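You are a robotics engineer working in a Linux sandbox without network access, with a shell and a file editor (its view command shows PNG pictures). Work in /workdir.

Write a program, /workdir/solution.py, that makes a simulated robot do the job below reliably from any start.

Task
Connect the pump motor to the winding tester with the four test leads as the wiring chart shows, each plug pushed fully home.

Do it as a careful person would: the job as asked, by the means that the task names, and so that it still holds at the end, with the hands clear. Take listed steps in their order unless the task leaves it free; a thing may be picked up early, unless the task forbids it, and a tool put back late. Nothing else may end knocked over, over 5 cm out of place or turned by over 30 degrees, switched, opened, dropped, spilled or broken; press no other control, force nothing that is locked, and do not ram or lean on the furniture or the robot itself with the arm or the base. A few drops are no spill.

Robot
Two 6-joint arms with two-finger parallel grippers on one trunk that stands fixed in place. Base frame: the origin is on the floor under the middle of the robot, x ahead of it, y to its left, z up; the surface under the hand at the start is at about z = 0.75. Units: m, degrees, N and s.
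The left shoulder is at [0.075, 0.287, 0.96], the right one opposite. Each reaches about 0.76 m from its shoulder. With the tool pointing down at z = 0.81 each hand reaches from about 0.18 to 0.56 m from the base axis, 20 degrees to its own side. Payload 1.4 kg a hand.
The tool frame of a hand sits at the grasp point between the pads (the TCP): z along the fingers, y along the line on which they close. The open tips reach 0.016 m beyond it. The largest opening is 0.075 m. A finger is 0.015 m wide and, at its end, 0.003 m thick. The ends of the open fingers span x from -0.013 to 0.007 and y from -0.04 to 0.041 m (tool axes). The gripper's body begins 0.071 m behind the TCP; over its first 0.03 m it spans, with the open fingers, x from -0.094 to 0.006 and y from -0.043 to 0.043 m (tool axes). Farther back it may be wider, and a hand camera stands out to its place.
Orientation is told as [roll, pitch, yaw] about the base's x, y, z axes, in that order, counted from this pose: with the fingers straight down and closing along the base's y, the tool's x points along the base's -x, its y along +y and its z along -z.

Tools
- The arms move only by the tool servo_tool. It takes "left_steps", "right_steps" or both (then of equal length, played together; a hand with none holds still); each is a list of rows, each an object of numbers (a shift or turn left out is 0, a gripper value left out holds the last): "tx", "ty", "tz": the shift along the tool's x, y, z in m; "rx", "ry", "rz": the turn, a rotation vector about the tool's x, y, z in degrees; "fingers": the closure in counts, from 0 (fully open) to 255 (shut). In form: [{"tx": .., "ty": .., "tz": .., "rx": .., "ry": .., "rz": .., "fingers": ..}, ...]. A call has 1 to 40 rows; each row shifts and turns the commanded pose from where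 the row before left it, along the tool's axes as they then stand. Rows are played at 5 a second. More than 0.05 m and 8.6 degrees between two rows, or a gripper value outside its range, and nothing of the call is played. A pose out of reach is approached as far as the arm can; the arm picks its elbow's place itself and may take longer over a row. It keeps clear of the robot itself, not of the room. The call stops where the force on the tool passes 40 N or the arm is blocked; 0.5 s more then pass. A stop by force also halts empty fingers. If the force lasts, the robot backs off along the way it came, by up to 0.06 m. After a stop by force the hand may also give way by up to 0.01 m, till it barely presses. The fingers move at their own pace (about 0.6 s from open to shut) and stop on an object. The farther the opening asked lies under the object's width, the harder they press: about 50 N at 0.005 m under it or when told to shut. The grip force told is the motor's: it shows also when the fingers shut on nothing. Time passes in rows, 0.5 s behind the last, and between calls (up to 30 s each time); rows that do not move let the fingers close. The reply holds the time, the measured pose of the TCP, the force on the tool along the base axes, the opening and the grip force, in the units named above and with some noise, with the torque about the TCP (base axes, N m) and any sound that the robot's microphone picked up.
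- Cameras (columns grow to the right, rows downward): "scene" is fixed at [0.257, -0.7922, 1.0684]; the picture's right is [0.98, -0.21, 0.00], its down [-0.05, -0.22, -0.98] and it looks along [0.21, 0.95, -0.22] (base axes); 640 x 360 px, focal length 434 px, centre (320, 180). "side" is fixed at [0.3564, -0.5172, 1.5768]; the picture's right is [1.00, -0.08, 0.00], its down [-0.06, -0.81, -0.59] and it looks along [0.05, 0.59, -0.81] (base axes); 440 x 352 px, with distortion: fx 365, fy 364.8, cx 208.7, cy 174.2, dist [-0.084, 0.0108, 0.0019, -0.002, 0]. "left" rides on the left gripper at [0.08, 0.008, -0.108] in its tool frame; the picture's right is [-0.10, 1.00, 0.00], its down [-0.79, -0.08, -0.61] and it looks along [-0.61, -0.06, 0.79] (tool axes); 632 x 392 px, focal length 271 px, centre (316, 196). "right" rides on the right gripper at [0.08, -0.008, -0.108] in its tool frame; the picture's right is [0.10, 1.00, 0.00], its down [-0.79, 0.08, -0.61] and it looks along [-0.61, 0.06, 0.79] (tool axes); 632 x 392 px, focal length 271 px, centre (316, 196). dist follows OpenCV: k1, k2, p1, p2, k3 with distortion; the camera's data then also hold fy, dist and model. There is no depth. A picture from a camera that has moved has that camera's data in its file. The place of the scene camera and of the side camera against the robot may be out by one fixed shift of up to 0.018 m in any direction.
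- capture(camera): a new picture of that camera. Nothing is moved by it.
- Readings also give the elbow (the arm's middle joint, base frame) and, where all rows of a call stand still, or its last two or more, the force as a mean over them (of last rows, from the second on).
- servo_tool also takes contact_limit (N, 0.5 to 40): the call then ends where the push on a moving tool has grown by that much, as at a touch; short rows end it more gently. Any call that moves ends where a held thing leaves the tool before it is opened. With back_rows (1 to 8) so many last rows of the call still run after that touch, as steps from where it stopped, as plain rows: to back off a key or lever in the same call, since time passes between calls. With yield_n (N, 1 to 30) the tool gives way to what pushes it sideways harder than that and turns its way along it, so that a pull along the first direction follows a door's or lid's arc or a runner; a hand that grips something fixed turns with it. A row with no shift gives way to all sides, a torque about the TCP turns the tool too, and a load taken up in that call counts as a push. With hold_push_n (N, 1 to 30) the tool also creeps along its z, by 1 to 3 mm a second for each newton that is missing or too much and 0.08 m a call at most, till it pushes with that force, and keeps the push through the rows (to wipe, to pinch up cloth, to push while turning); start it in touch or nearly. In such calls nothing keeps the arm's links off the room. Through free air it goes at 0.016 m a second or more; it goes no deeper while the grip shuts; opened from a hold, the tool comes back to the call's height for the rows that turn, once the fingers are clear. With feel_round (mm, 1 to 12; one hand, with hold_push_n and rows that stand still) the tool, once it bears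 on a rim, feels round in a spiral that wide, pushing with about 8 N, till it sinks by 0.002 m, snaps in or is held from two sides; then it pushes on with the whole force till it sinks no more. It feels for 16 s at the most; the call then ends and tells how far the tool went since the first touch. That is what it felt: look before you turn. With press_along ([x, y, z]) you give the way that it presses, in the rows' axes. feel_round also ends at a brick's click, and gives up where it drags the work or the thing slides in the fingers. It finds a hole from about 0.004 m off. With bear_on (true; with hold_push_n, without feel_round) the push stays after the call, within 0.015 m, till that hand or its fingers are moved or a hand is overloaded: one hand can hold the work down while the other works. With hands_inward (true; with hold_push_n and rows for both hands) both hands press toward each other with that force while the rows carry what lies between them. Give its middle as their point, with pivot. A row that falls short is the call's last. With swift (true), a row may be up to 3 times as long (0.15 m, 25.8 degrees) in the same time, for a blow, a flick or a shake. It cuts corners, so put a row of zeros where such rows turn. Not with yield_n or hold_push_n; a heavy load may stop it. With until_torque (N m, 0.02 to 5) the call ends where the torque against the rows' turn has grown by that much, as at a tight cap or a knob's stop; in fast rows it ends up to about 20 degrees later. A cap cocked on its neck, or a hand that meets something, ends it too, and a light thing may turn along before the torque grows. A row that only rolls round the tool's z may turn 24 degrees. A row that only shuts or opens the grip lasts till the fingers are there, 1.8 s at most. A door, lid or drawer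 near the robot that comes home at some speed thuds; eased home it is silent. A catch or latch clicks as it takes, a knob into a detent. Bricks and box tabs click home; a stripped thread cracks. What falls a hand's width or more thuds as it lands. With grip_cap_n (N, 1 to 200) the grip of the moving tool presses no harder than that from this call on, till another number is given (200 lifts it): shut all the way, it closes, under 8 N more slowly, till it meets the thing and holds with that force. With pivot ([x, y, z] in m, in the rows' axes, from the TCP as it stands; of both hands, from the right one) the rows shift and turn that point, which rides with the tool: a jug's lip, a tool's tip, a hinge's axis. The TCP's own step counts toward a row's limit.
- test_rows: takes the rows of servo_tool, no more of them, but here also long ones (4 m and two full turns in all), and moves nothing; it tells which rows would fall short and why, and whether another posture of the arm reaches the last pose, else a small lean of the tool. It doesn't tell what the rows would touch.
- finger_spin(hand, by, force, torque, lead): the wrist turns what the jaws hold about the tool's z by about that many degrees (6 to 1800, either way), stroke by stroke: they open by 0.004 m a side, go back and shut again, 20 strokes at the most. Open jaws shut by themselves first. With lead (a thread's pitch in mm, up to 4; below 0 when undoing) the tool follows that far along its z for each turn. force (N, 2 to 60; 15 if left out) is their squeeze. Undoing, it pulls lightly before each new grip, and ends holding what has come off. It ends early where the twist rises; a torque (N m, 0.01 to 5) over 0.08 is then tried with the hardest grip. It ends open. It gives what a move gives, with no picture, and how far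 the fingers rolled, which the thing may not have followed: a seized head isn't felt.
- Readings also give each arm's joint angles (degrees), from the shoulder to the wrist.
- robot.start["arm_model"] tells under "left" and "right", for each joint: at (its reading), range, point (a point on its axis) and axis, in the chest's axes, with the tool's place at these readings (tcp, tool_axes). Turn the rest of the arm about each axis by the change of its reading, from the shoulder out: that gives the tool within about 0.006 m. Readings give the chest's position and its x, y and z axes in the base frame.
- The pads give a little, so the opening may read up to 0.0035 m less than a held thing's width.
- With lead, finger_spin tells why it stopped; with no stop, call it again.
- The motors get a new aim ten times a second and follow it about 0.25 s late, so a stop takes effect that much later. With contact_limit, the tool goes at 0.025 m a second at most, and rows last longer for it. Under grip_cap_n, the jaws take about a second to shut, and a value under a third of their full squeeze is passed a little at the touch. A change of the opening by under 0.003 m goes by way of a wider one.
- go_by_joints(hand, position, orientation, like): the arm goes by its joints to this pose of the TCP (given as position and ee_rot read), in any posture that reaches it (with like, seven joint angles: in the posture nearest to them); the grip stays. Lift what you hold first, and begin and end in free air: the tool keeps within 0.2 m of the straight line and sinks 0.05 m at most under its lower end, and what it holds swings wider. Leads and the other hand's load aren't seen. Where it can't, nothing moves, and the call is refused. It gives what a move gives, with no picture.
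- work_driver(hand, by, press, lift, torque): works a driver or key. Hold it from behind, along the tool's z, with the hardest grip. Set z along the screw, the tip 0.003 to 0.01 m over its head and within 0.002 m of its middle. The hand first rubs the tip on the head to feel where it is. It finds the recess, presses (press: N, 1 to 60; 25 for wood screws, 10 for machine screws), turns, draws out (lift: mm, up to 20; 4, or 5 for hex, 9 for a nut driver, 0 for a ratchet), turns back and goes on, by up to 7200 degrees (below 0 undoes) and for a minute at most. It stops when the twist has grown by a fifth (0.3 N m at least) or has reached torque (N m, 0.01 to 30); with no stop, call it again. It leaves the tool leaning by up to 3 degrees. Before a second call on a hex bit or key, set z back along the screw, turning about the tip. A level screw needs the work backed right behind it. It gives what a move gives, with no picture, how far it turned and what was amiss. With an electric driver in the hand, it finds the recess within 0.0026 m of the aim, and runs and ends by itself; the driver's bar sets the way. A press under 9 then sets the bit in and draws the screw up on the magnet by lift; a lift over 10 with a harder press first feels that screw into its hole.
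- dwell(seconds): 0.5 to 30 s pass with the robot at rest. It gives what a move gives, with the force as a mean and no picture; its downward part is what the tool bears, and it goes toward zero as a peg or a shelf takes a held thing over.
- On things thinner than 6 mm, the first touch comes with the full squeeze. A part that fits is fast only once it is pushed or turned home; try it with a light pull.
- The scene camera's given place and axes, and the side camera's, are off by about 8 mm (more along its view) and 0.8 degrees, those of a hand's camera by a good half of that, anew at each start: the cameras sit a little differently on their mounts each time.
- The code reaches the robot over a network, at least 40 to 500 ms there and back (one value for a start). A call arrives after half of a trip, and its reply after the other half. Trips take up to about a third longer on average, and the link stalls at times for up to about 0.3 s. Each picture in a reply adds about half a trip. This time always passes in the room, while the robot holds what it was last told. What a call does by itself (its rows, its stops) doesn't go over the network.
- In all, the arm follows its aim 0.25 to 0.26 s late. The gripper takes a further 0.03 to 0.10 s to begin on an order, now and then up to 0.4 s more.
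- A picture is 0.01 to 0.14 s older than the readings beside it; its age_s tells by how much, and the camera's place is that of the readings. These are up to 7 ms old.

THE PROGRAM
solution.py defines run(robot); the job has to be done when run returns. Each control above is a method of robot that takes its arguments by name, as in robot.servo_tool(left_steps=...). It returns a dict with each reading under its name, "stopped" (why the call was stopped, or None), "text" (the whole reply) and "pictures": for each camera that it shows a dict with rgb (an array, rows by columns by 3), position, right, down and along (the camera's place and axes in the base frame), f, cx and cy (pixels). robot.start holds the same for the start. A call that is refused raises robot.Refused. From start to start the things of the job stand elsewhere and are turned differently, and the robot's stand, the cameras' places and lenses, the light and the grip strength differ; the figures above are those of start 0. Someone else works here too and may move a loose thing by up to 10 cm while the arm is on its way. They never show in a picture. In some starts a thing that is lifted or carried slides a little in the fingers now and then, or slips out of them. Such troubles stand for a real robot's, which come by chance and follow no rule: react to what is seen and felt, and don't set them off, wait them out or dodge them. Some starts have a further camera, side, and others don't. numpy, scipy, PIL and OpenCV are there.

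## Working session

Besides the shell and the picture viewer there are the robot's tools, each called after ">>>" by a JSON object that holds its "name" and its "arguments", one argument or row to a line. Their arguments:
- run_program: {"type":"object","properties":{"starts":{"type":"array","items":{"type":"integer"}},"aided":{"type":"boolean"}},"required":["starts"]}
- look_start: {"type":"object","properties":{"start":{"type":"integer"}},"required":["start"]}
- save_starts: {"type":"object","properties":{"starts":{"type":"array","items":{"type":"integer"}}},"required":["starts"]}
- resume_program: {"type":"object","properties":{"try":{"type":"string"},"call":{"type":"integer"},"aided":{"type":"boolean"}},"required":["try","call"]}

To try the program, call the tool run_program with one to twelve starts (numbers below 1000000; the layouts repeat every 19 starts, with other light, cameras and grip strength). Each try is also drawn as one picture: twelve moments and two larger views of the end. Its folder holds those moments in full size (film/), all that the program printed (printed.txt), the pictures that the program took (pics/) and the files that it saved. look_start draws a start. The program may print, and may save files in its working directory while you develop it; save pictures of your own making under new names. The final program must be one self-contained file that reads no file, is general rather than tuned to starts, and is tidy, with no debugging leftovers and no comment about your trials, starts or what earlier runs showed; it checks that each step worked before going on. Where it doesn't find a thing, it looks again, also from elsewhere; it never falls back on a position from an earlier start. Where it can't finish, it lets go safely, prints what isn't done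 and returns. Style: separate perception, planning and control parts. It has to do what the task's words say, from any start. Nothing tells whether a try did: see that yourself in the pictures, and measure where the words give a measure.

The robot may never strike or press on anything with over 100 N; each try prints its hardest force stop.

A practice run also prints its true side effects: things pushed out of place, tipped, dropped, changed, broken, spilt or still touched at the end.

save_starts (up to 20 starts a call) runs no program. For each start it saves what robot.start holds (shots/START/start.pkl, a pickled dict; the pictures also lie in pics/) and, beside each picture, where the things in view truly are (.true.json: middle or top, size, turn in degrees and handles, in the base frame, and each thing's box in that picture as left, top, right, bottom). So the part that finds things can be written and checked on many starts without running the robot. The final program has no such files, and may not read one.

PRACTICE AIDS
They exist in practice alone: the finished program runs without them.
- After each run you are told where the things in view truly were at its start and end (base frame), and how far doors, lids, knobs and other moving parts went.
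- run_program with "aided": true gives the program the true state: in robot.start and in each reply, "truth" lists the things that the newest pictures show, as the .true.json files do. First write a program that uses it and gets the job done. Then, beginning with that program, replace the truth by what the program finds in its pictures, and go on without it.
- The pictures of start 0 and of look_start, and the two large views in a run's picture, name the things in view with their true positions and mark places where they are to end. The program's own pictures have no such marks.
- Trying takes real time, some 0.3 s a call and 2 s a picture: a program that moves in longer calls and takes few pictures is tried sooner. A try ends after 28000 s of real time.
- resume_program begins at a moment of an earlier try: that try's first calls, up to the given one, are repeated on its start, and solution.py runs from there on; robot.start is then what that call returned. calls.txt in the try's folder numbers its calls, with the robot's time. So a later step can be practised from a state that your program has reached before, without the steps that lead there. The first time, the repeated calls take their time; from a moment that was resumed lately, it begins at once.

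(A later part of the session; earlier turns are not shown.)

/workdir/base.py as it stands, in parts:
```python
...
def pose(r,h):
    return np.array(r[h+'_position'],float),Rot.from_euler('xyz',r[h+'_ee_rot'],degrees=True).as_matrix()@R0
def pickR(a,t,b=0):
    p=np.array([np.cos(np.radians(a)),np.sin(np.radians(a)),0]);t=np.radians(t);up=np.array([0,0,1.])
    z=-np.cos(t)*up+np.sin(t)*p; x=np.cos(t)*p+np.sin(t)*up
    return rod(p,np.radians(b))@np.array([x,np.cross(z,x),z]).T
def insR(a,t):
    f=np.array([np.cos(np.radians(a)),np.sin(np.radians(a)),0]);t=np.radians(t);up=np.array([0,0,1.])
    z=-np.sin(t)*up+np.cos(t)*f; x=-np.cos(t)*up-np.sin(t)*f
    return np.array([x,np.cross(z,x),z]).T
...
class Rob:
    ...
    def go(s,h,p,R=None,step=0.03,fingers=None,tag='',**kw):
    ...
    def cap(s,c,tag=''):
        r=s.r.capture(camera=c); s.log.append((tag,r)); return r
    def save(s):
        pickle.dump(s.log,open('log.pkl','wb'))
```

```bash
cd /workdir; cat > e1.py <<'E'
def run(robot):
    b=Rob(robot)
    b.go('left',[0.50,0.14,0.89],pickR(180,-20),tag='a'); t=time.time(); b.cap('left','L0'); print(time.time()-t)
    b.go('right',[0.50,-0.12,0.89],pickR(180,-20),tag='b'); b.cap('right','R0')
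    for i in range(3): b.go('left',b.cmd['left'][0],tag='zero')
    for i in range(6): b.go('left',b.cmd['left'][0]+[0.002,0,0],tag='x+2')
    for i in range(6): b.go('left',b.cmd['left'][0]-[0.002,0,0],tag='x-2')
    for i in range(4): b.go('left',b.cmd['left'][0]+[0,0.001,0],tag='y+1')
    for i in range(4): b.go('left',b.cmd['left'][0]-[0,0.001,0],tag='y-1')
    b.go('left',[0.52,0.14,0.88],insR(0,30),tag='ins'); b.cap('left','L1')
    b.go('right',[0.52,-0.12,0.88],insR(0,30),tag='ins'); b.cap('right','R1')
    b.go('right',[0.35,-0.25,0.95],pickR(180,0),tag='f')
    b.go('left',[0.42,0.12,0.92],pickR(180,0),tag='f')
    a=270
    b.go('left',[0.417,0.10,0.86],pickR(a,30),fingers=150,tag='g'); b.cap('left','L2')
    b.go('left',[0.417,0.097,0.80],tag='h'); b.cap('left','L3')
    b.cap('scene'); b.cap('side')
    b.save()
E
cat base.py e1.py > solution.py
```

```text
(no output)
```

>>> {"name": "run_program", "arguments": {
  "starts": [0],
  "aided": true
}}

```text
start 0: the program ran to its end; ended at 46 s after 39 calls; force stops 0; side effects: none; picture: runs/003_start0/film.png
truly, at the start (base frame, m): red test lead middle [0.283, 0.211, 0.749]; red test plug middle [0.314, 0.049, 0.757], turned -162.0 degrees; red test plug middle [0.355, 0.062, 0.756], turned -162.0 degrees; blue test lead middle [0.351, -0.291, 0.753]; blue test plug middle [0.309, -0.131, 0.756], turned 7.0 degrees; blue test plug middle [0.353, -0.126, 0.756], turned 7.0 degrees; yellow test lead middle [0.437, 0.253, 0.753]; yellow test plug middle [0.417, 0.088, 0.756], turned -179.0 degrees; yellow test plug middle [0.461, 0.089, 0.756], turned -179.0 degrees; green test lead middle [0.402, -0.188, 0.753]; green test plug middle [0.404, -0.021, 0.756], turned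 -30.0 degrees; green test plug middle [0.442, -0.043, 0.756], turned -30.0 degrees
truly, at the end (base frame, m): red test lead middle [0.283, 0.211, 0.749]; red test plug middle [0.314, 0.049, 0.757], turned -162.0 degrees; red test plug middle [0.355, 0.062, 0.756], turned -162.0 degrees; blue test lead middle [0.351, -0.291, 0.753]; blue test plug middle [0.309, -0.131, 0.756], turned 7.0 degrees; blue test plug middle [0.353, -0.126, 0.756], turned 7.0 degrees; yellow test lead middle [0.437, 0.253, 0.753]; yellow test plug middle [0.417, 0.088, 0.756], turned -179.0 degrees; yellow test plug middle [0.461, 0.089, 0.756], turned -179.0 degrees; green test lead middle [0.402, -0.188, 0.753]; green test plug middle [0.404, -0.021, 0.756], turned -30.0 degrees; green test plug middle [0.442, -0.043, 0.756], turned -30.0 degrees; wiring chart middle [0.782, 0.078, 0.883], turned -78.0 degrees
6, 19.3] None clk 21.2 [] dt 0.8
y+1 left cmd [0.5   0.141 0.89 ] err [-0.3 -0.2 -1.5] rot [-0.1  0.5 -0.1] F [2.5, -0.7, -0.4] gap 0.0749 0.1 q [20.5, 37.7, 0.0, 74.8, 49.0, 96.6, 19.3] None clk 22.2 [] dt 0.8
y+1 left cmd [0.5   0.142 0.89 ] err [-0.2 -0.4 -1.6] rot [-0.1  0.5 -0. ] F [2.3, -0.4, 0.3] gap 0.0749 0.1 q [20.4, 37.7, 0.0, 74.8, 49.0, 96.6, 19.3] None clk 23.2 [] dt 1.7
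y+1 left cmd [0.5   0.143 0.89 ] err [ 0.1 -0.4 -1.4] rot [-0.1  0.5  0.1] F [2.8, -0.3, 0.3] gap 0.0749 0.0 q [20.3, 37.7, 0.0, 74.9, 49.0, 96.6, 19.3] None clk 24.2 [] dt 0.8
y+1 left cmd [0.5   0.144 0.89 ] err [-0.1 -0.2 -1.4] rot [-0.1  0.4  0.1] F [1.6, -1.7, -0.4] gap 0.0749 0.1 q [20.1, 37.4, 0.0, 75.3, 48.8, 96.6, 19.2] None clk 25.2 [] dt 0.9
y-1 left cmd [0.5   0.143 0.89 ] err [ 1.2  0.1 -0.2] rot [-0.2  0.2  0.1] F [-1.6, 0.2, -0.8] gap 0.0749 0.0 q [20.1, 37.6, 0.0, 74.9, 48.8, 96.6, 19.2] None clk 26.2 [] dt 0.9
y-1 left cmd [0.5   0.142 0.89 ] err [ 2.1 -0.5  0.1] rot [-0.2  0.1 -0.1] F [-1.0, 1.1, -0.3] gap 0.0749 0.0 q [20.3, 37.7, 0.0, 74.5, 48.9, 96.6, 19.2] None clk 27.2 [] dt 0.8
y-1 left cmd [0.5   0.141 0.89 ] err [ 2.1 -0.6  0.8] rot [-0.2 -0.  -0.1] F [2.7, -0.8, 0.5] gap 0.0749 0.0 q [20.4, 37.8, 0.0, 74.3, 49.0, 96.6, 19.3] None clk 28.4 [] dt 1.9
y-1 left cmd [0.5  0.14 0.89] err [ 1.8 -0.5  0.6] rot [-0.2  0.1 -0.2] F [-1.8, 0.9, 0.4] gap 0.0749 0.1 q [20.5, 37.9, 0.0, 74.2, 49.1, 96.6, 19.3] None clk 29.4 [] dt 0.9
ins left cmd [0.52 0.14 0.88] err [ 1.5 -0.8  1.6] rot [-0.1  0.1 -0.3] F [-0.1, 0.3, 0.7] gap 0.0749 0.0 q [25.2, 22.2, 0.0, 121.5, -21.0, 111.4, 13.2] None clk 31.4 [] dt 1.7
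ins right cmd [ 0.52 -0.12  0.88] err [-0.4 -0.2 -0.1] rot [0. 0. 0.] F [0.7, -0.4, 0.1] gap 0.0749 0.0 q [28.0, 23.6, 0.0, 119.6, -20.0, 114.0, 14.9] None clk 33.8 [] dt 1.7
f right cmd [ 0.35 -0.25  0.95] err [1.5 0.6 0.1] rot [-0.3  0.1 -0.2] F [-2.5, -0.4, -0.6] gap 0.0749 0.1 q [8.7, 15.2, 0.0, 94.2, 70.8, 90.3, 8.9] None clk 36.7 [] dt 1.9
f left cmd [0.42 0.12 0.92] err [0.3 0.3 0.2] rot [ 0.3 -0.   0. ] F [-3.4, 1.5, -0.7] gap 0.0749 0.1 q [24.1, 40.2, 0.0, 63.8, 76.1, 90.3, 24.0] None clk 39.1 [] dt 2.0
g left cmd [0.417 0.1   0.86 ] err [-0.2 -0.5 -0.6] rot [ 0.2 -0.  -0.5] F [2.7, -0.6, -1.4] gap 0.0312 0.1 q [12.6, 28.5, 0.0, 108.0, 36.7, 60.9, 103.8] None clk 42.4 [] dt 3.4
h left cmd [0.417 0.097 0.8  ] err [-0.3 -0.1  1.6] rot [ 0.1 -0.1 -0.3] F [-0.3, 0.1, 1.3] gap 0.0312 0.1 q [13.0, 36.2, 0.0, 111.7, 24.8, 61.0, 104.6] None clk 44.2 [] dt 1.3
```

```bash
cd /workdir; ls runs/003_start0 runs/003_start0/pics; head -20 runs/003_start0/printed.txt | cut -c1-200; cat > mk.py <<'E'
import sys,cv2,numpy as np
# usage: mk.py out cols scale files...
out,c,sc=sys.argv[1],int(sys.argv[2]),float(sys.argv[3])
ims=[]
for f in sys.argv[4:]:
    im=cv2.imread(f); im=cv2.resize(im,(int(632*sc),int(632*sc*im.shape[0]/im.shape[1])),interpolation=cv2.INTER_CUBIC if sc>1 else cv2.INTER_AREA)
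    cv2.putText(im,f.split('/')[-1][:-4],(5,18),0,0.55,(0,255,255),1); ims.append(im)
h=max(i.shape[0] for i in ims)
ims=[cv2.copyMakeBorder(i,0,h-i.shape[0],0,0,0) for i in ims]
while len(ims)%c: ims.append(np.zeros_like(ims[0]))
cv2.imwrite(out,np.vstack([np.hstack(ims[i:i+c]) for i in range(0,len(ims),c)]))
E
python3 mk.py viz/a.png 2 1.4 $(ls runs/003_start0/pics/*.png | grep -v 000_ | head -6)
```

```text
runs/003_start0:
calls.txt
film
film.png
log.pkl
pics
printed.txt
solution.py

runs/003_start0/pics:
000_left.json
000_left.png
000_right.json
000_right.png
000_scene.json
000_scene.png
000_side.json
000_side.png
002_left.json
002_left.png
005_right.json
005_right.png
034_left.json
034_left.png
037_right.json
037_right.png
042_left.json
042_left.png
045_left.json
045_left.png
046_scene.json
046_scene.png
047_side.json
047_side.png
a left cmd [0.5  0.14 0.89] err [-1.7 -1.1 -0.5] rot [-0.3  0.3  0.1] F [-2.6, 0.4, -0.5] gap 0.0749 0.0 q [20.7, 37.4, 0.0, 75.2, 48.9, 96.6, 19.8] None clk 2.7 [] dt 2.3
1.9255867004394531
b right cmd [ 0.5  -0.12  0.89] err [-1.6 -0.5  1.1] rot [ 0.1 -0.  -0.3] F [-3.0, -1.7, -0.3] gap 0.0749 0.0 q [23.0, 38.9, 0.0, 72.3, 50.2, 97.6, 22.0] None clk 5.7 [] dt 2.2
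zero left cmd [0.5  0.14 0.89] err [-1.6 -1.1 -0.4] rot [-0.3  0.3  0.1] F [-1.2, 0.5, 0.2] gap 0.0749 0.0 q [20.7, 37.4, 0.0, 75.2, 48.9, 96.6, 19.8] None clk 7.1 [] dt 0.9
zero left cmd [0.5  0.14 0.89] err [-1.6 -1.1 -0.4] rot [-0.3  0.3  0.1] F [-1.3, 1.1, -0.6] gap 0.0749 0.0 q [20.7, 37.4, 0.0, 75.2, 48.9, 96.6, 19.8] None clk 8.1 [] dt 0.8
zero left cmd [0.5  0.14 0.89] err [-1.6 -1.1 -0.4] rot [-0.3  0.3  0.1] F [-1.6, 0.0, 1.0] gap 0.0749 0.0 q [20.7, 37.4, 0.0, 75.1, 48.9, 96.6, 19.8] None clk 9.2 [] dt 0.9
x+2 left cmd [0.502 0.14  0.89 ] err [ 0.  -1.3  0.1] rot [-0.4  0.1  0.1] F [-2.1, 1.1, -1.1] gap 0.0749 0.0 q [20.6, 37.9, 0.0, 74.2, 49.1, 96.6, 19.7] None clk 10.2 [] dt 0.9
x+2 left cmd [0.504 0.14  0.89 ] err [ 0.3 -1.6  0.8] rot [-0.4 -0.   0.1] F [-1.4, 0.8, -1.0] gap 0.0749 0.1 q [20.5, 38.4, 0.0, 73.2, 49.5, 96.6, 19.6] None clk 11.2 [] dt 0.9
x+2 left cmd [0.506 0.14  0.89 ] err [-0.3 -1.6  0.5] rot [-0.4 -0.   0.1] F [-2.5, 1.7, 0.4] gap 0.0749 0.1 q [20.5, 38.8, 0.0, 72.7, 49.7, 96.6, 19.6] None clk 12.2 [] dt 1.7
x+2 left cmd [0.508 0.14  0.89 ] err [ 0.2 -2.1  0.8] rot [-0.3  0.1  0.2] F [-2.4, 0.5, -0.8] gap 0.0749 0.1 q [20.4, 39.4, 0.0, 71.6, 50.2, 96.6, 19.5] None clk 13.3 [] dt 0.9
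x+2 left cmd [0.51 0.14 0.89] err [ 0.7 -1.7  1.2] rot [-0.3 -0.   0.2] F [-2.7, 1.1, -1.4] gap 0.0749 0.1 q [20.3, 40.0, 0.0, 70.6, 50.5, 96.6, 19.4] None clk 14.2 [] dt 0.9
x+2 left cmd [0.512 0.14  0.89 ] err [ 0.3 -1.6  1. ] rot [-0.3 -0.   0.1] F [-2.7, 0.0, -0.2] gap 0.0749 0.1 q [20.2, 40.3, 0.0, 70.0, 50.7, 96.6, 19.3] None clk 15.2 [] dt 0.8
x-2 left cmd [0.51 0.14 0.89] err [ 0.  -1.  -0.8] rot [-0.2  0.3  0.1] F [3.4, -1.4, 0.4] gap 0.0749 0.1 q [20.3, 40.1, 0.0, 70.8, 50.5, 96.6, 19.3] None clk 16.2 [] dt 0.9
x-2 left cmd [0.508 0.14  0.89 ] err [-0.8 -0.8 -1. ] rot [-0.1  0.4  0.1] F [2.1, -0.9, -0.2] gap 0.0749 0.2 q [20.3, 39.6, 0.0, 71.7, 50.3, 96.6, 19.3] None clk 17.3 [] dt 1.8
x-2 left cmd [0.506 0.14  0.89 ] err [-0.4 -0.6 -1.2] rot [-0.1  0.4 -0. ] F [1.8, -1.3, 0.3] gap 0.0749 0.0 q [20.4, 39.2, 0.0, 72.3, 50.0, 96.6, 19.3] None clk 18.2 [] dt 0.8
x-2 left cmd [0.504 0.14  0.89 ] err [-0.5 -0.2 -1. ] rot [-0.1  0.4 -0. ] F [4.4, -1.6, 0.6] gap 0.0749 0.0 q [20.4, 38.6, 0.0, 73.2, 49.7, 96.6, 19.3] None clk 19.2 [] dt 0.8
x-2 left cmd [0.502 0.14  0.89 ] err [-0.4  0.4 -0.8] rot [-0.1  0.4 -0. ] F [2.9, -1.3, 0.0] gap 0.0749 0.0 q [20.4, 38.1, 0.0, 74.0, 49.4, 96.6, 19.3] None clk 20.2 [] dt 0.8
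x-2 left cmd [0.5  0.14 0.89] err [-0.2  0.8 -1.4] rot [-0.1  0.5 -0. ] F [2.2, -0.5, 0.1] gap 0.0749 0.0 q [20.5, 37.7, 0.0, 74.8, 49.0, 96.6, 19.3] None clk 21.2 [] dt 0.8
y+1 left cmd [0.5   0.141 0.89 ] err [-0.3 -0.2 -1.5] rot [-0.1  0.5 -0.1] F [2.5, -0.7, -0.4] gap 0.0749 0.1 q [20.5, 37.7, 0.0, 74.8, 49.0, 96.6, 19.3] None clk 22.2 [] dt 0.8
y+1 left cmd [0.5   0.142 0.89 ] err [-0.2 -0.4 -1.6] rot [-0.1  0.5 -0. ] F [2.3, -0.4, 0.3] gap 0.0749 0.1 q [20.4, 37.7, 0.0, 74.8, 49.0, 96.6, 19.3] None clk 23.2 [] dt 1.7
```

View /workdir/viz/a.png

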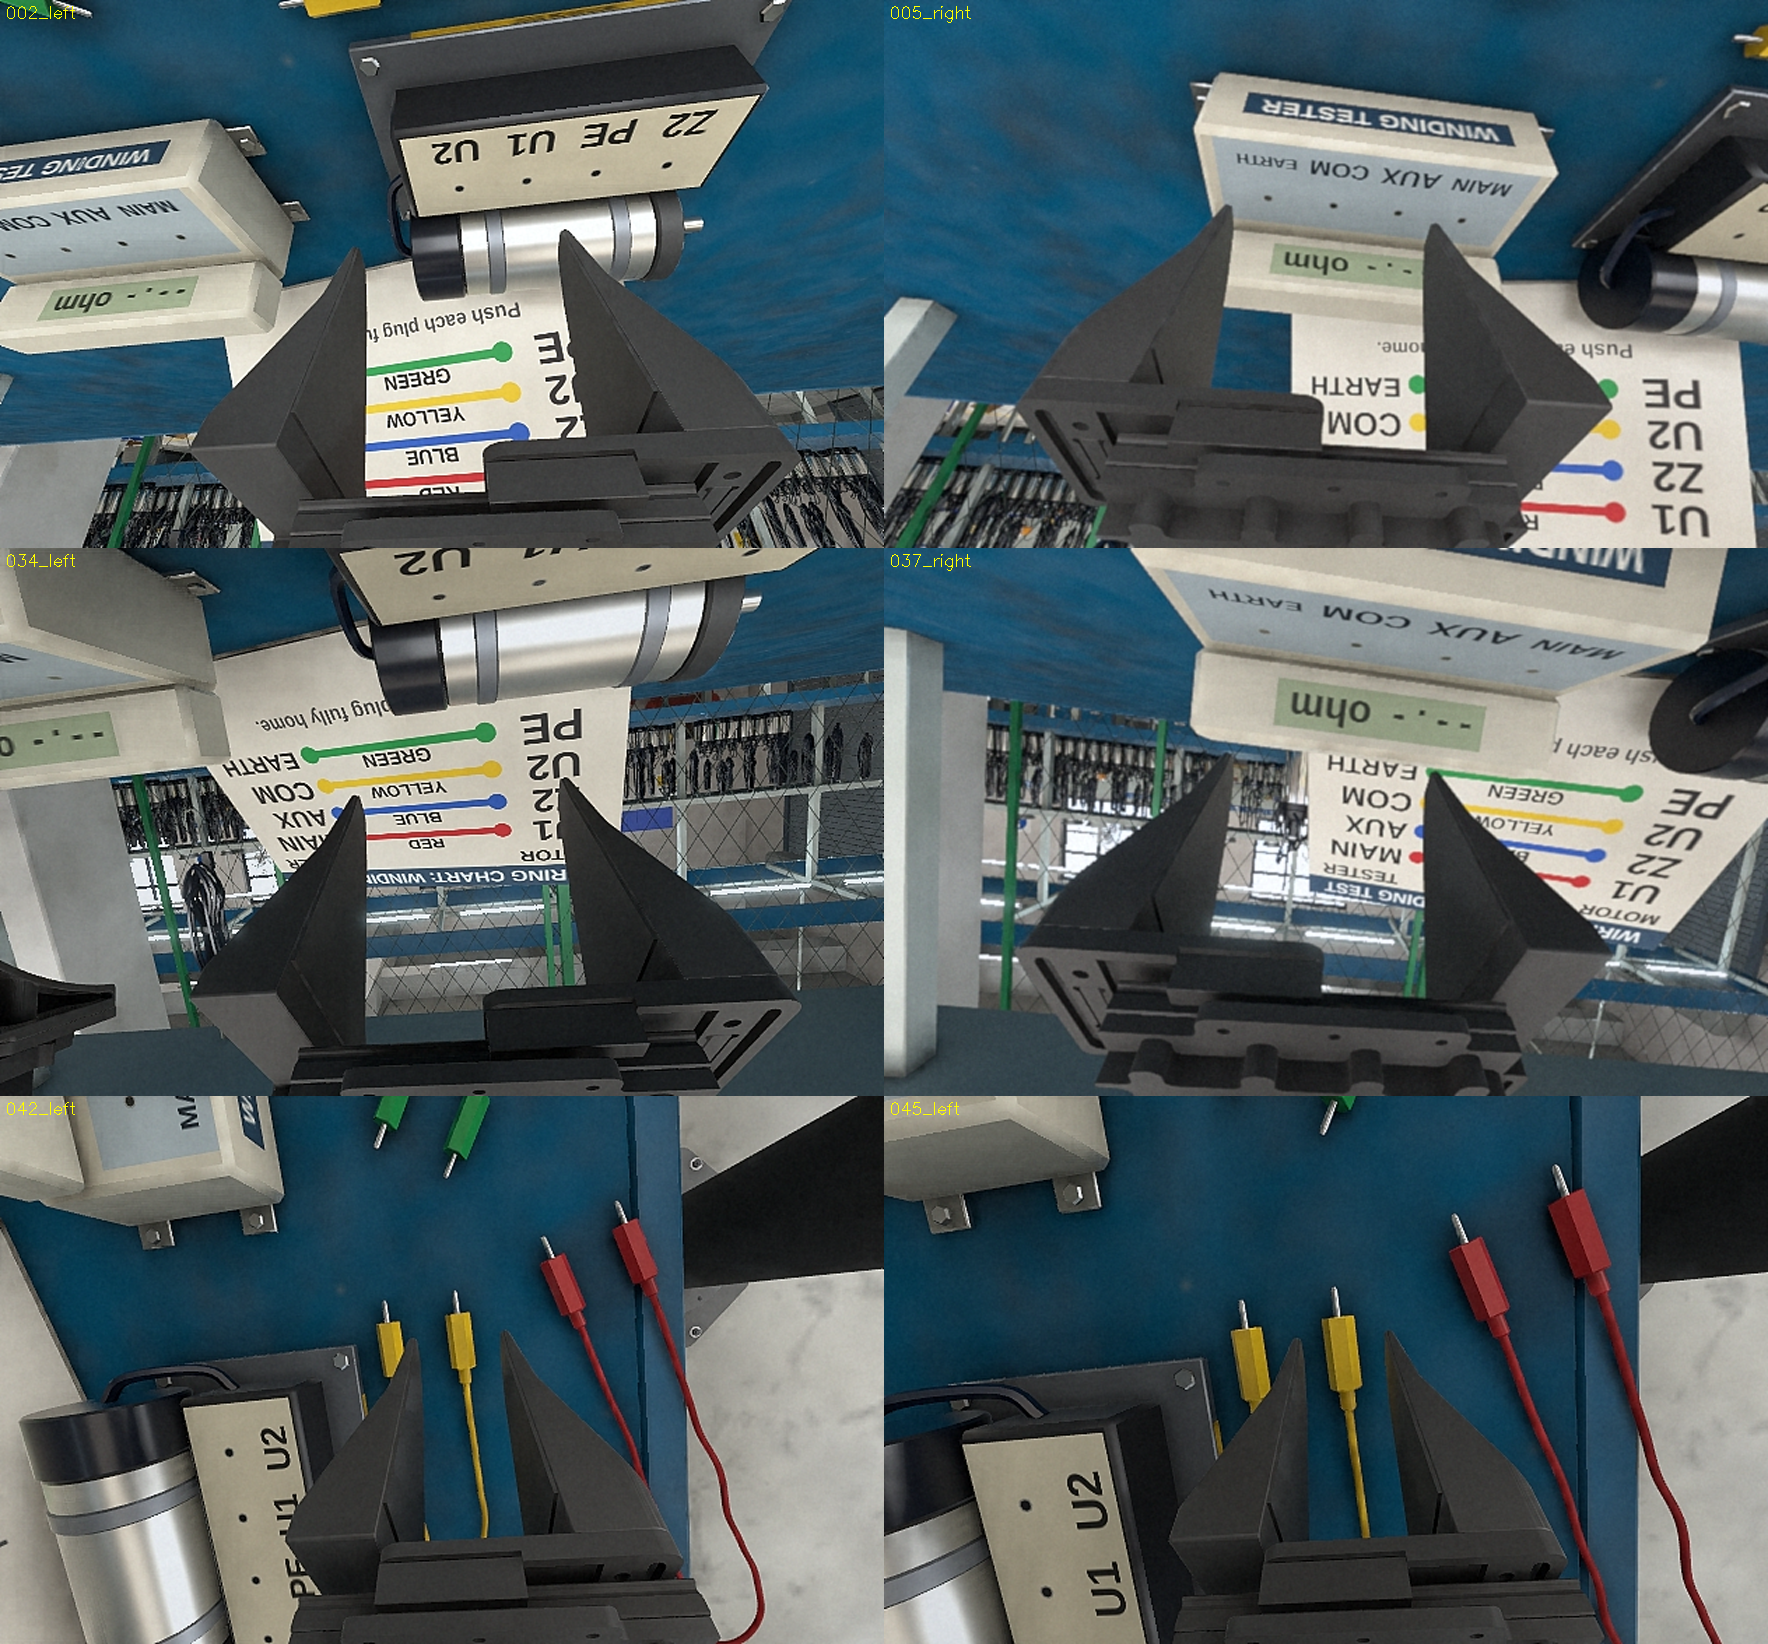

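```bash
cd /workdir; cat >> base.py <<'E'
def plugs(r,col):
    return [(t['centre'],t['yaw'],t['tilt']) for t in r.get('truth',[]) if t['name']==col+' test plug']
def look(eye,target,updir,side):
    """tool pose that puts the camera at eye looking at target; updir ~ image up"""
    al=np.array(target,float)-eye; al/=np.linalg.norm(al)
    dn=-np.array(updir,float); dn-=al*(dn@al); dn/=np.linalg.norm(dn)
    C=np.array([np.cross(dn,al),dn,al]).T
    T=Rot.from_matrix(np.array([[-0.1*side,0.995,0],[-0.787,-0.079*side,-0.612],[-0.609,-0.061*side,0.791]]).T).as_matrix()
    R=C@T.T
    return np.array(eye)-R@np.array([0.08,0.008*side,-0.108]),R
E
cat > e1.py <<'E'
def run(robot):
    b=Rob(robot)
    b.go('right',[0.33,-0.20,0.98],pickR(180,0),tag='f')
    b.go('left',[0.417,0.10,0.86],pickR(270,30),fingers=150,tag='g')
    b.go('left',[0.417,0.099,0.79],tag='h')
    b.go('left',[0.417,0.099,0.755],tag='down',contact_limit=4,step=0.005)
    r=b.cap('left','L3')
    b.cmd['left']=pose(r,'left')
    b.go('left',b.cmd['left'][0]+[0,0,0.001],fingers=150,tag='up')
    b.go('left',b.cmd['left'][0],fingers=255,tag='close')
    b.go('left',b.cmd['left'][0],fingers=255,tag='close')
    r=b.cap('left','L4'); print(plugs(r,'yellow'))
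    b.go('left',b.cmd['left'][0]+[0,0,0.10],tag='lift')
    r=b.cap('left','L5'); print(plugs(r,'yellow'))
    b.cap('scene')
    b.go('left',[0.45,0.09,0.90],insR(0,30),tag='ins')
    r=b.cap('left','L6'); print(plugs(r,'yellow'))
    b.cap('scene'); b.cap('side')
    b.go('right',[0.42,-0.06,0.93],pickR(270,-30),tag='obs')
    r=b.cap('right','R6'); print(plugs(r,'yellow'))
    b.save()
E
cat base.py e1.py > solution.py
```

```text
(no output)
```

>>> {"name": "run_program", "arguments": {
  "starts": [0],
  "aided": true
}}

```text
start 0: the program crashed; ended at 9 s after 5 calls; force stops 0; side effects: none; picture: runs/004_start0/film.png
truly, at the start (base frame, m): red test lead middle [0.283, 0.211, 0.749]; red test plug middle [0.314, 0.049, 0.757], turned -162.0 degrees; red test plug middle [0.355, 0.062, 0.756], turned -162.0 degrees; blue test lead middle [0.351, -0.291, 0.753]; blue test plug middle [0.309, -0.131, 0.756], turned 7.0 degrees; blue test plug middle [0.353, -0.126, 0.756], turned 7.0 degrees; yellow test lead middle [0.437, 0.253, 0.753]; yellow test plug middle [0.417, 0.088, 0.756], turned -179.0 degrees; yellow test plug middle [0.461, 0.089, 0.756], turned -179.0 degrees; green test lead middle [0.402, -0.188, 0.753]; green test plug middle [0.404, -0.021, 0.756], turned -30.0 degrees; green test plug middle [0.442, -0.043, 0.756], turned -30.0 degrees
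truly, at the end (base frame, m): red test lead middle [0.283, 0.211, 0.749]; red test plug middle [0.314, 0.049, 0.757], turned -162.0 degrees; red test plug middle [0.355, 0.062, 0.756], turned -162.0 degrees; blue test lead middle [0.351, -0.291, 0.753]; blue test plug middle [0.309, -0.131, 0.756], turned 7.0 degrees; blue test plug middle [0.353, -0.126, 0.756], turned 7.0 degrees; yellow test lead middle [0.437, 0.253, 0.753]; yellow test plug middle [0.417, 0.088, 0.756], turned -179.0 degrees; yellow test plug middle [0.461, 0.089, 0.756], turned -179.0 degrees; green test lead middle [0.402, -0.188, 0.753]; green test plug middle [0.404, -0.021, 0.756], turned -30.0 degrees; green test plug middle [0.442, -0.043, 0.756], turned -30.0 degrees; wiring chart middle [0.782, 0.078, 0.883], turned -78.0 degrees
f right cmd [ 0.33 -0.2   0.98] err [-2.2 -2.1  0.1] rot [-0.2 -0.2 -0. ] F [-0.5, 0.3, 0.7] gap 0.0749 0.1 q [17.6, 11.8, 0.0, 91.5, 76.5, 90.2, 17.6] None clk 1.7 [] dt 1.4
g left cmd [0.417 0.1   0.86 ] err [-0.4 -0.6  0.2] rot [ 0.1 -0.1 -0.2] F [2.4, -0.6, 0.1] gap 0.0312 0.0 q [12.6, 28.1, 0.0, 108.5, 36.2, 60.8, 104.2] None clk 5.0 [] dt 2.5
h left cmd [0.417 0.099 0.79 ] err [-0.4  0.9  1.2] rot [ 0.1 -0.   0. ] F [-1.6, 0.6, 1.8] gap 0.0312 0.0 q [12.5, 37.7, 0.0, 112.3, 22.9, 60.8, 104.3] None clk 6.4 [] dt 1.1
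down left cmd [0.417 0.099 0.755] err [-1.4 -1.5 12.7] rot [-0.7  0.2 -0.2] F [0.7, 0.0, -0.7] gap 0.0312 0.0 q [12.6, 41.8, 0.0, 112.6, 18.4, 60.1, 104.4] stopped in row 7 (left hand): the force on the tool changed by as much as was asked; the commanded pose now lies on the row's line, as far along as the tool got clk 8.7 [] dt 2.8
Traceback (most recent call last):
  File "solution.py", line 62, in run
    b.cmd['left']=pose(r,'left')
                  ~~~~^^^^^^^^^^
  File "solution.py", line 9, in pose
    return np.array(r[h+'_position'],float),Rot.from_euler('xyz',r[h+'_ee_rot'],degrees=True).as_matrix()@R0
                    ~^^^^^^^^^^^^^^^
KeyError: 'left_position'
```

```bash
cd /workdir; sed -i "s/b.cmd\['left'\]=pose(r,'left')/b.cmd['left']=pose(b.last,'left'); print(r.keys())/" e1.py; cat base.py e1.py > solution.py
```

```text
(no output)
```

>>> {"name": "run_program", "arguments": {
  "starts": [0],
  "aided": true
}}

```text
start 0: the program ran to its end; ended at 24 s after 18 calls; force stops 0; side effects: wt yellow lead a is still touched; picture: runs/005_start0/film.png
truly, at the start (base frame, m): red test lead middle [0.283, 0.211, 0.749]; red test plug middle [0.314, 0.049, 0.757], turned -162.0 degrees; red test plug middle [0.355, 0.062, 0.756], turned -162.0 degrees; blue test lead middle [0.351, -0.291, 0.753]; blue test plug middle [0.309, -0.131, 0.756], turned 7.0 degrees; blue test plug middle [0.353, -0.126, 0.756], turned 7.0 degrees; yellow test lead middle [0.437, 0.253, 0.753]; yellow test plug middle [0.417, 0.088, 0.756], turned -179.0 degrees; yellow test plug middle [0.461, 0.089, 0.756], turned -179.0 degrees; green test lead middle [0.402, -0.188, 0.753]; green test plug middle [0.404, -0.021, 0.756], turned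 -30.0 degrees; green test plug middle [0.442, -0.043, 0.756], turned -30.0 degrees
truly, at the end (base frame, m): red test lead middle [0.283, 0.211, 0.749]; red test plug middle [0.314, 0.049, 0.757], turned -162.0 degrees; red test plug middle [0.355, 0.062, 0.756], turned -162.0 degrees; blue test lead middle [0.351, -0.291, 0.753]; blue test plug middle [0.309, -0.131, 0.756], turned 7.0 degrees; blue test plug middle [0.353, -0.126, 0.756], turned 7.0 degrees; yellow test lead middle [0.485, 0.212, 0.861]; yellow test plug middle [0.46, 0.091, 0.893], turned 92.0 degrees; yellow test plug middle [0.467, 0.088, 0.756], turned 174.0 degrees; green test lead middle [0.402, -0.188, 0.753]; green test plug middle [0.404, -0.021, 0.756], turned -30.0 degrees; green test plug middle [0.442, -0.043, 0.756], turned -30.0 degrees; wiring chart middle [0.782, 0.078, 0.883], turned -78.0 degrees
f right cmd [ 0.33 -0.2   0.98] err [-2.5 -1.6  0.4] rot [-0.2 -0.2 -0.1] F [-2.3, -0.2, -0.6] gap 0.0749 0.1 q [17.6, 11.8, 0.0, 91.4, 76.6, 90.2, 17.7] None clk 1.7 [] dt 1.4
g left cmd [0.417 0.1   0.86 ] err [-0.6 -0.4  0.8] rot [ 0.4 -0.1 -0.2] F [2.0, -0.8, 0.6] gap 0.0312 0.0 q [12.6, 28.0, 0.0, 108.5, 36.5, 61.2, 104.3] None clk 4.9 [] dt 2.6
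h left cmd [0.417 0.099 0.79 ] err [0.  0.8 0.9] rot [ 0.3 -0.2 -0. ] F [-0.5, 0.5, 2.0] gap 0.0312 0.0 q [12.6, 37.7, 0.0, 112.3, 22.8, 61.1, 104.4] None clk 6.3 [] dt 1.2
down left cmd [0.417 0.099 0.755] err [-1.5 -1.2 12.5] rot [-0.4  0.2 -0.1] F [0.6, 0.0, -0.6] gap 0.0312 0.0 q [12.7, 41.7, 0.0, 112.6, 18.5, 60.4, 104.5] stopped in row 7 (left hand): the force on the tool changed by as much as was asked; the commanded pose now lies on the row's line, as far along as the tool got clk 8.5 [] dt 2.4
dict_keys(['stopped', 'text', 'taken', 'truth', 'pictures'])
up left cmd [0.4155 0.0978 0.7685] err [-0.5 -0.1 -0.5] rot [0. 0. 0.] F [1.2, 0.4, -1.2] gap 0.0312 0.0 q [12.7, 41.6, 0.0, 112.8, 18.5, 60.4, 104.5] None clk 10.0 [] dt 0.8
close left cmd [0.4155 0.0978 0.7685] err [ 0.3  0.1 -0.2] rot [0. 0. 0.] F [0.4, 0.8, 0.1] gap 0.0137 49.5 q [12.6, 41.6, 0.0, 112.4, 18.9, 60.4, 104.4] None clk 11.2 [] dt 1.4
close left cmd [0.4155 0.0978 0.7685] err [ 0.3  0.1 -0.2] rot [0. 0. 0.] F [0.0, -1.0, 0.4] gap 0.0137 50.0 q [12.6, 41.6, 0.0, 112.4, 18.9, 60.4, 104.4] None clk 12.2 [] dt 1.1
[([0.414, 0.088, 0.757], 178.0, 91), ([0.461, 0.089, 0.756], -179.0, 90)]
lift left cmd [0.4155 0.0978 0.8685] err [-0.6  0.  -1.6] rot [ 0.2 -0.  -0.1] F [-0.7, 1.2, -0.6] gap 0.0137 50.4 q [12.7, 27.3, 0.0, 108.1, 37.6, 60.5, 104.5] None clk 14.2 [] dt 3.1
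[([0.412, 0.088, 0.855], 178.0, 91), ([0.461, 0.089, 0.756], -179.0, 90)]
ins left cmd [0.45 0.09 0.9 ] err [ 0.4  0.2 -1.6] rot [ 0.3 -0.   0.2] F [1.6, -1.0, -0.3] gap 0.0137 49.8 q [38.1, 13.5, 0.0, 127.7, -14.7, 122.6, 21.3] None clk 19.1 [] dt 8.5
[([0.46, 0.091, 0.893], 92.0, 2), ([0.467, 0.088, 0.756], 174.0, 90)]
obs right cmd [ 0.42 -0.06  0.93] err [-2.4 -3.3 -0.3] rot [-0.2  0.1 -0.5] F [-2.4, -2.0, -1.2] gap 0.0749 0.0 q [28.3, 26.0, 0.0, 84.6, 54.0, 64.1, -57.7] None clk 23.6 [] dt 3.9
[([0.46, 0.091, 0.893], 92.0, 2), ([0.467, 0.088, 0.756], 174.0, 90)]
```

```bash
cd /workdir; python3 mk.py viz/a.png 2 1.4 $(ls runs/005_start0/pics/*.png | grep -v 000_ | tail -7 | grep -v side)
```

```text
(no output)
```

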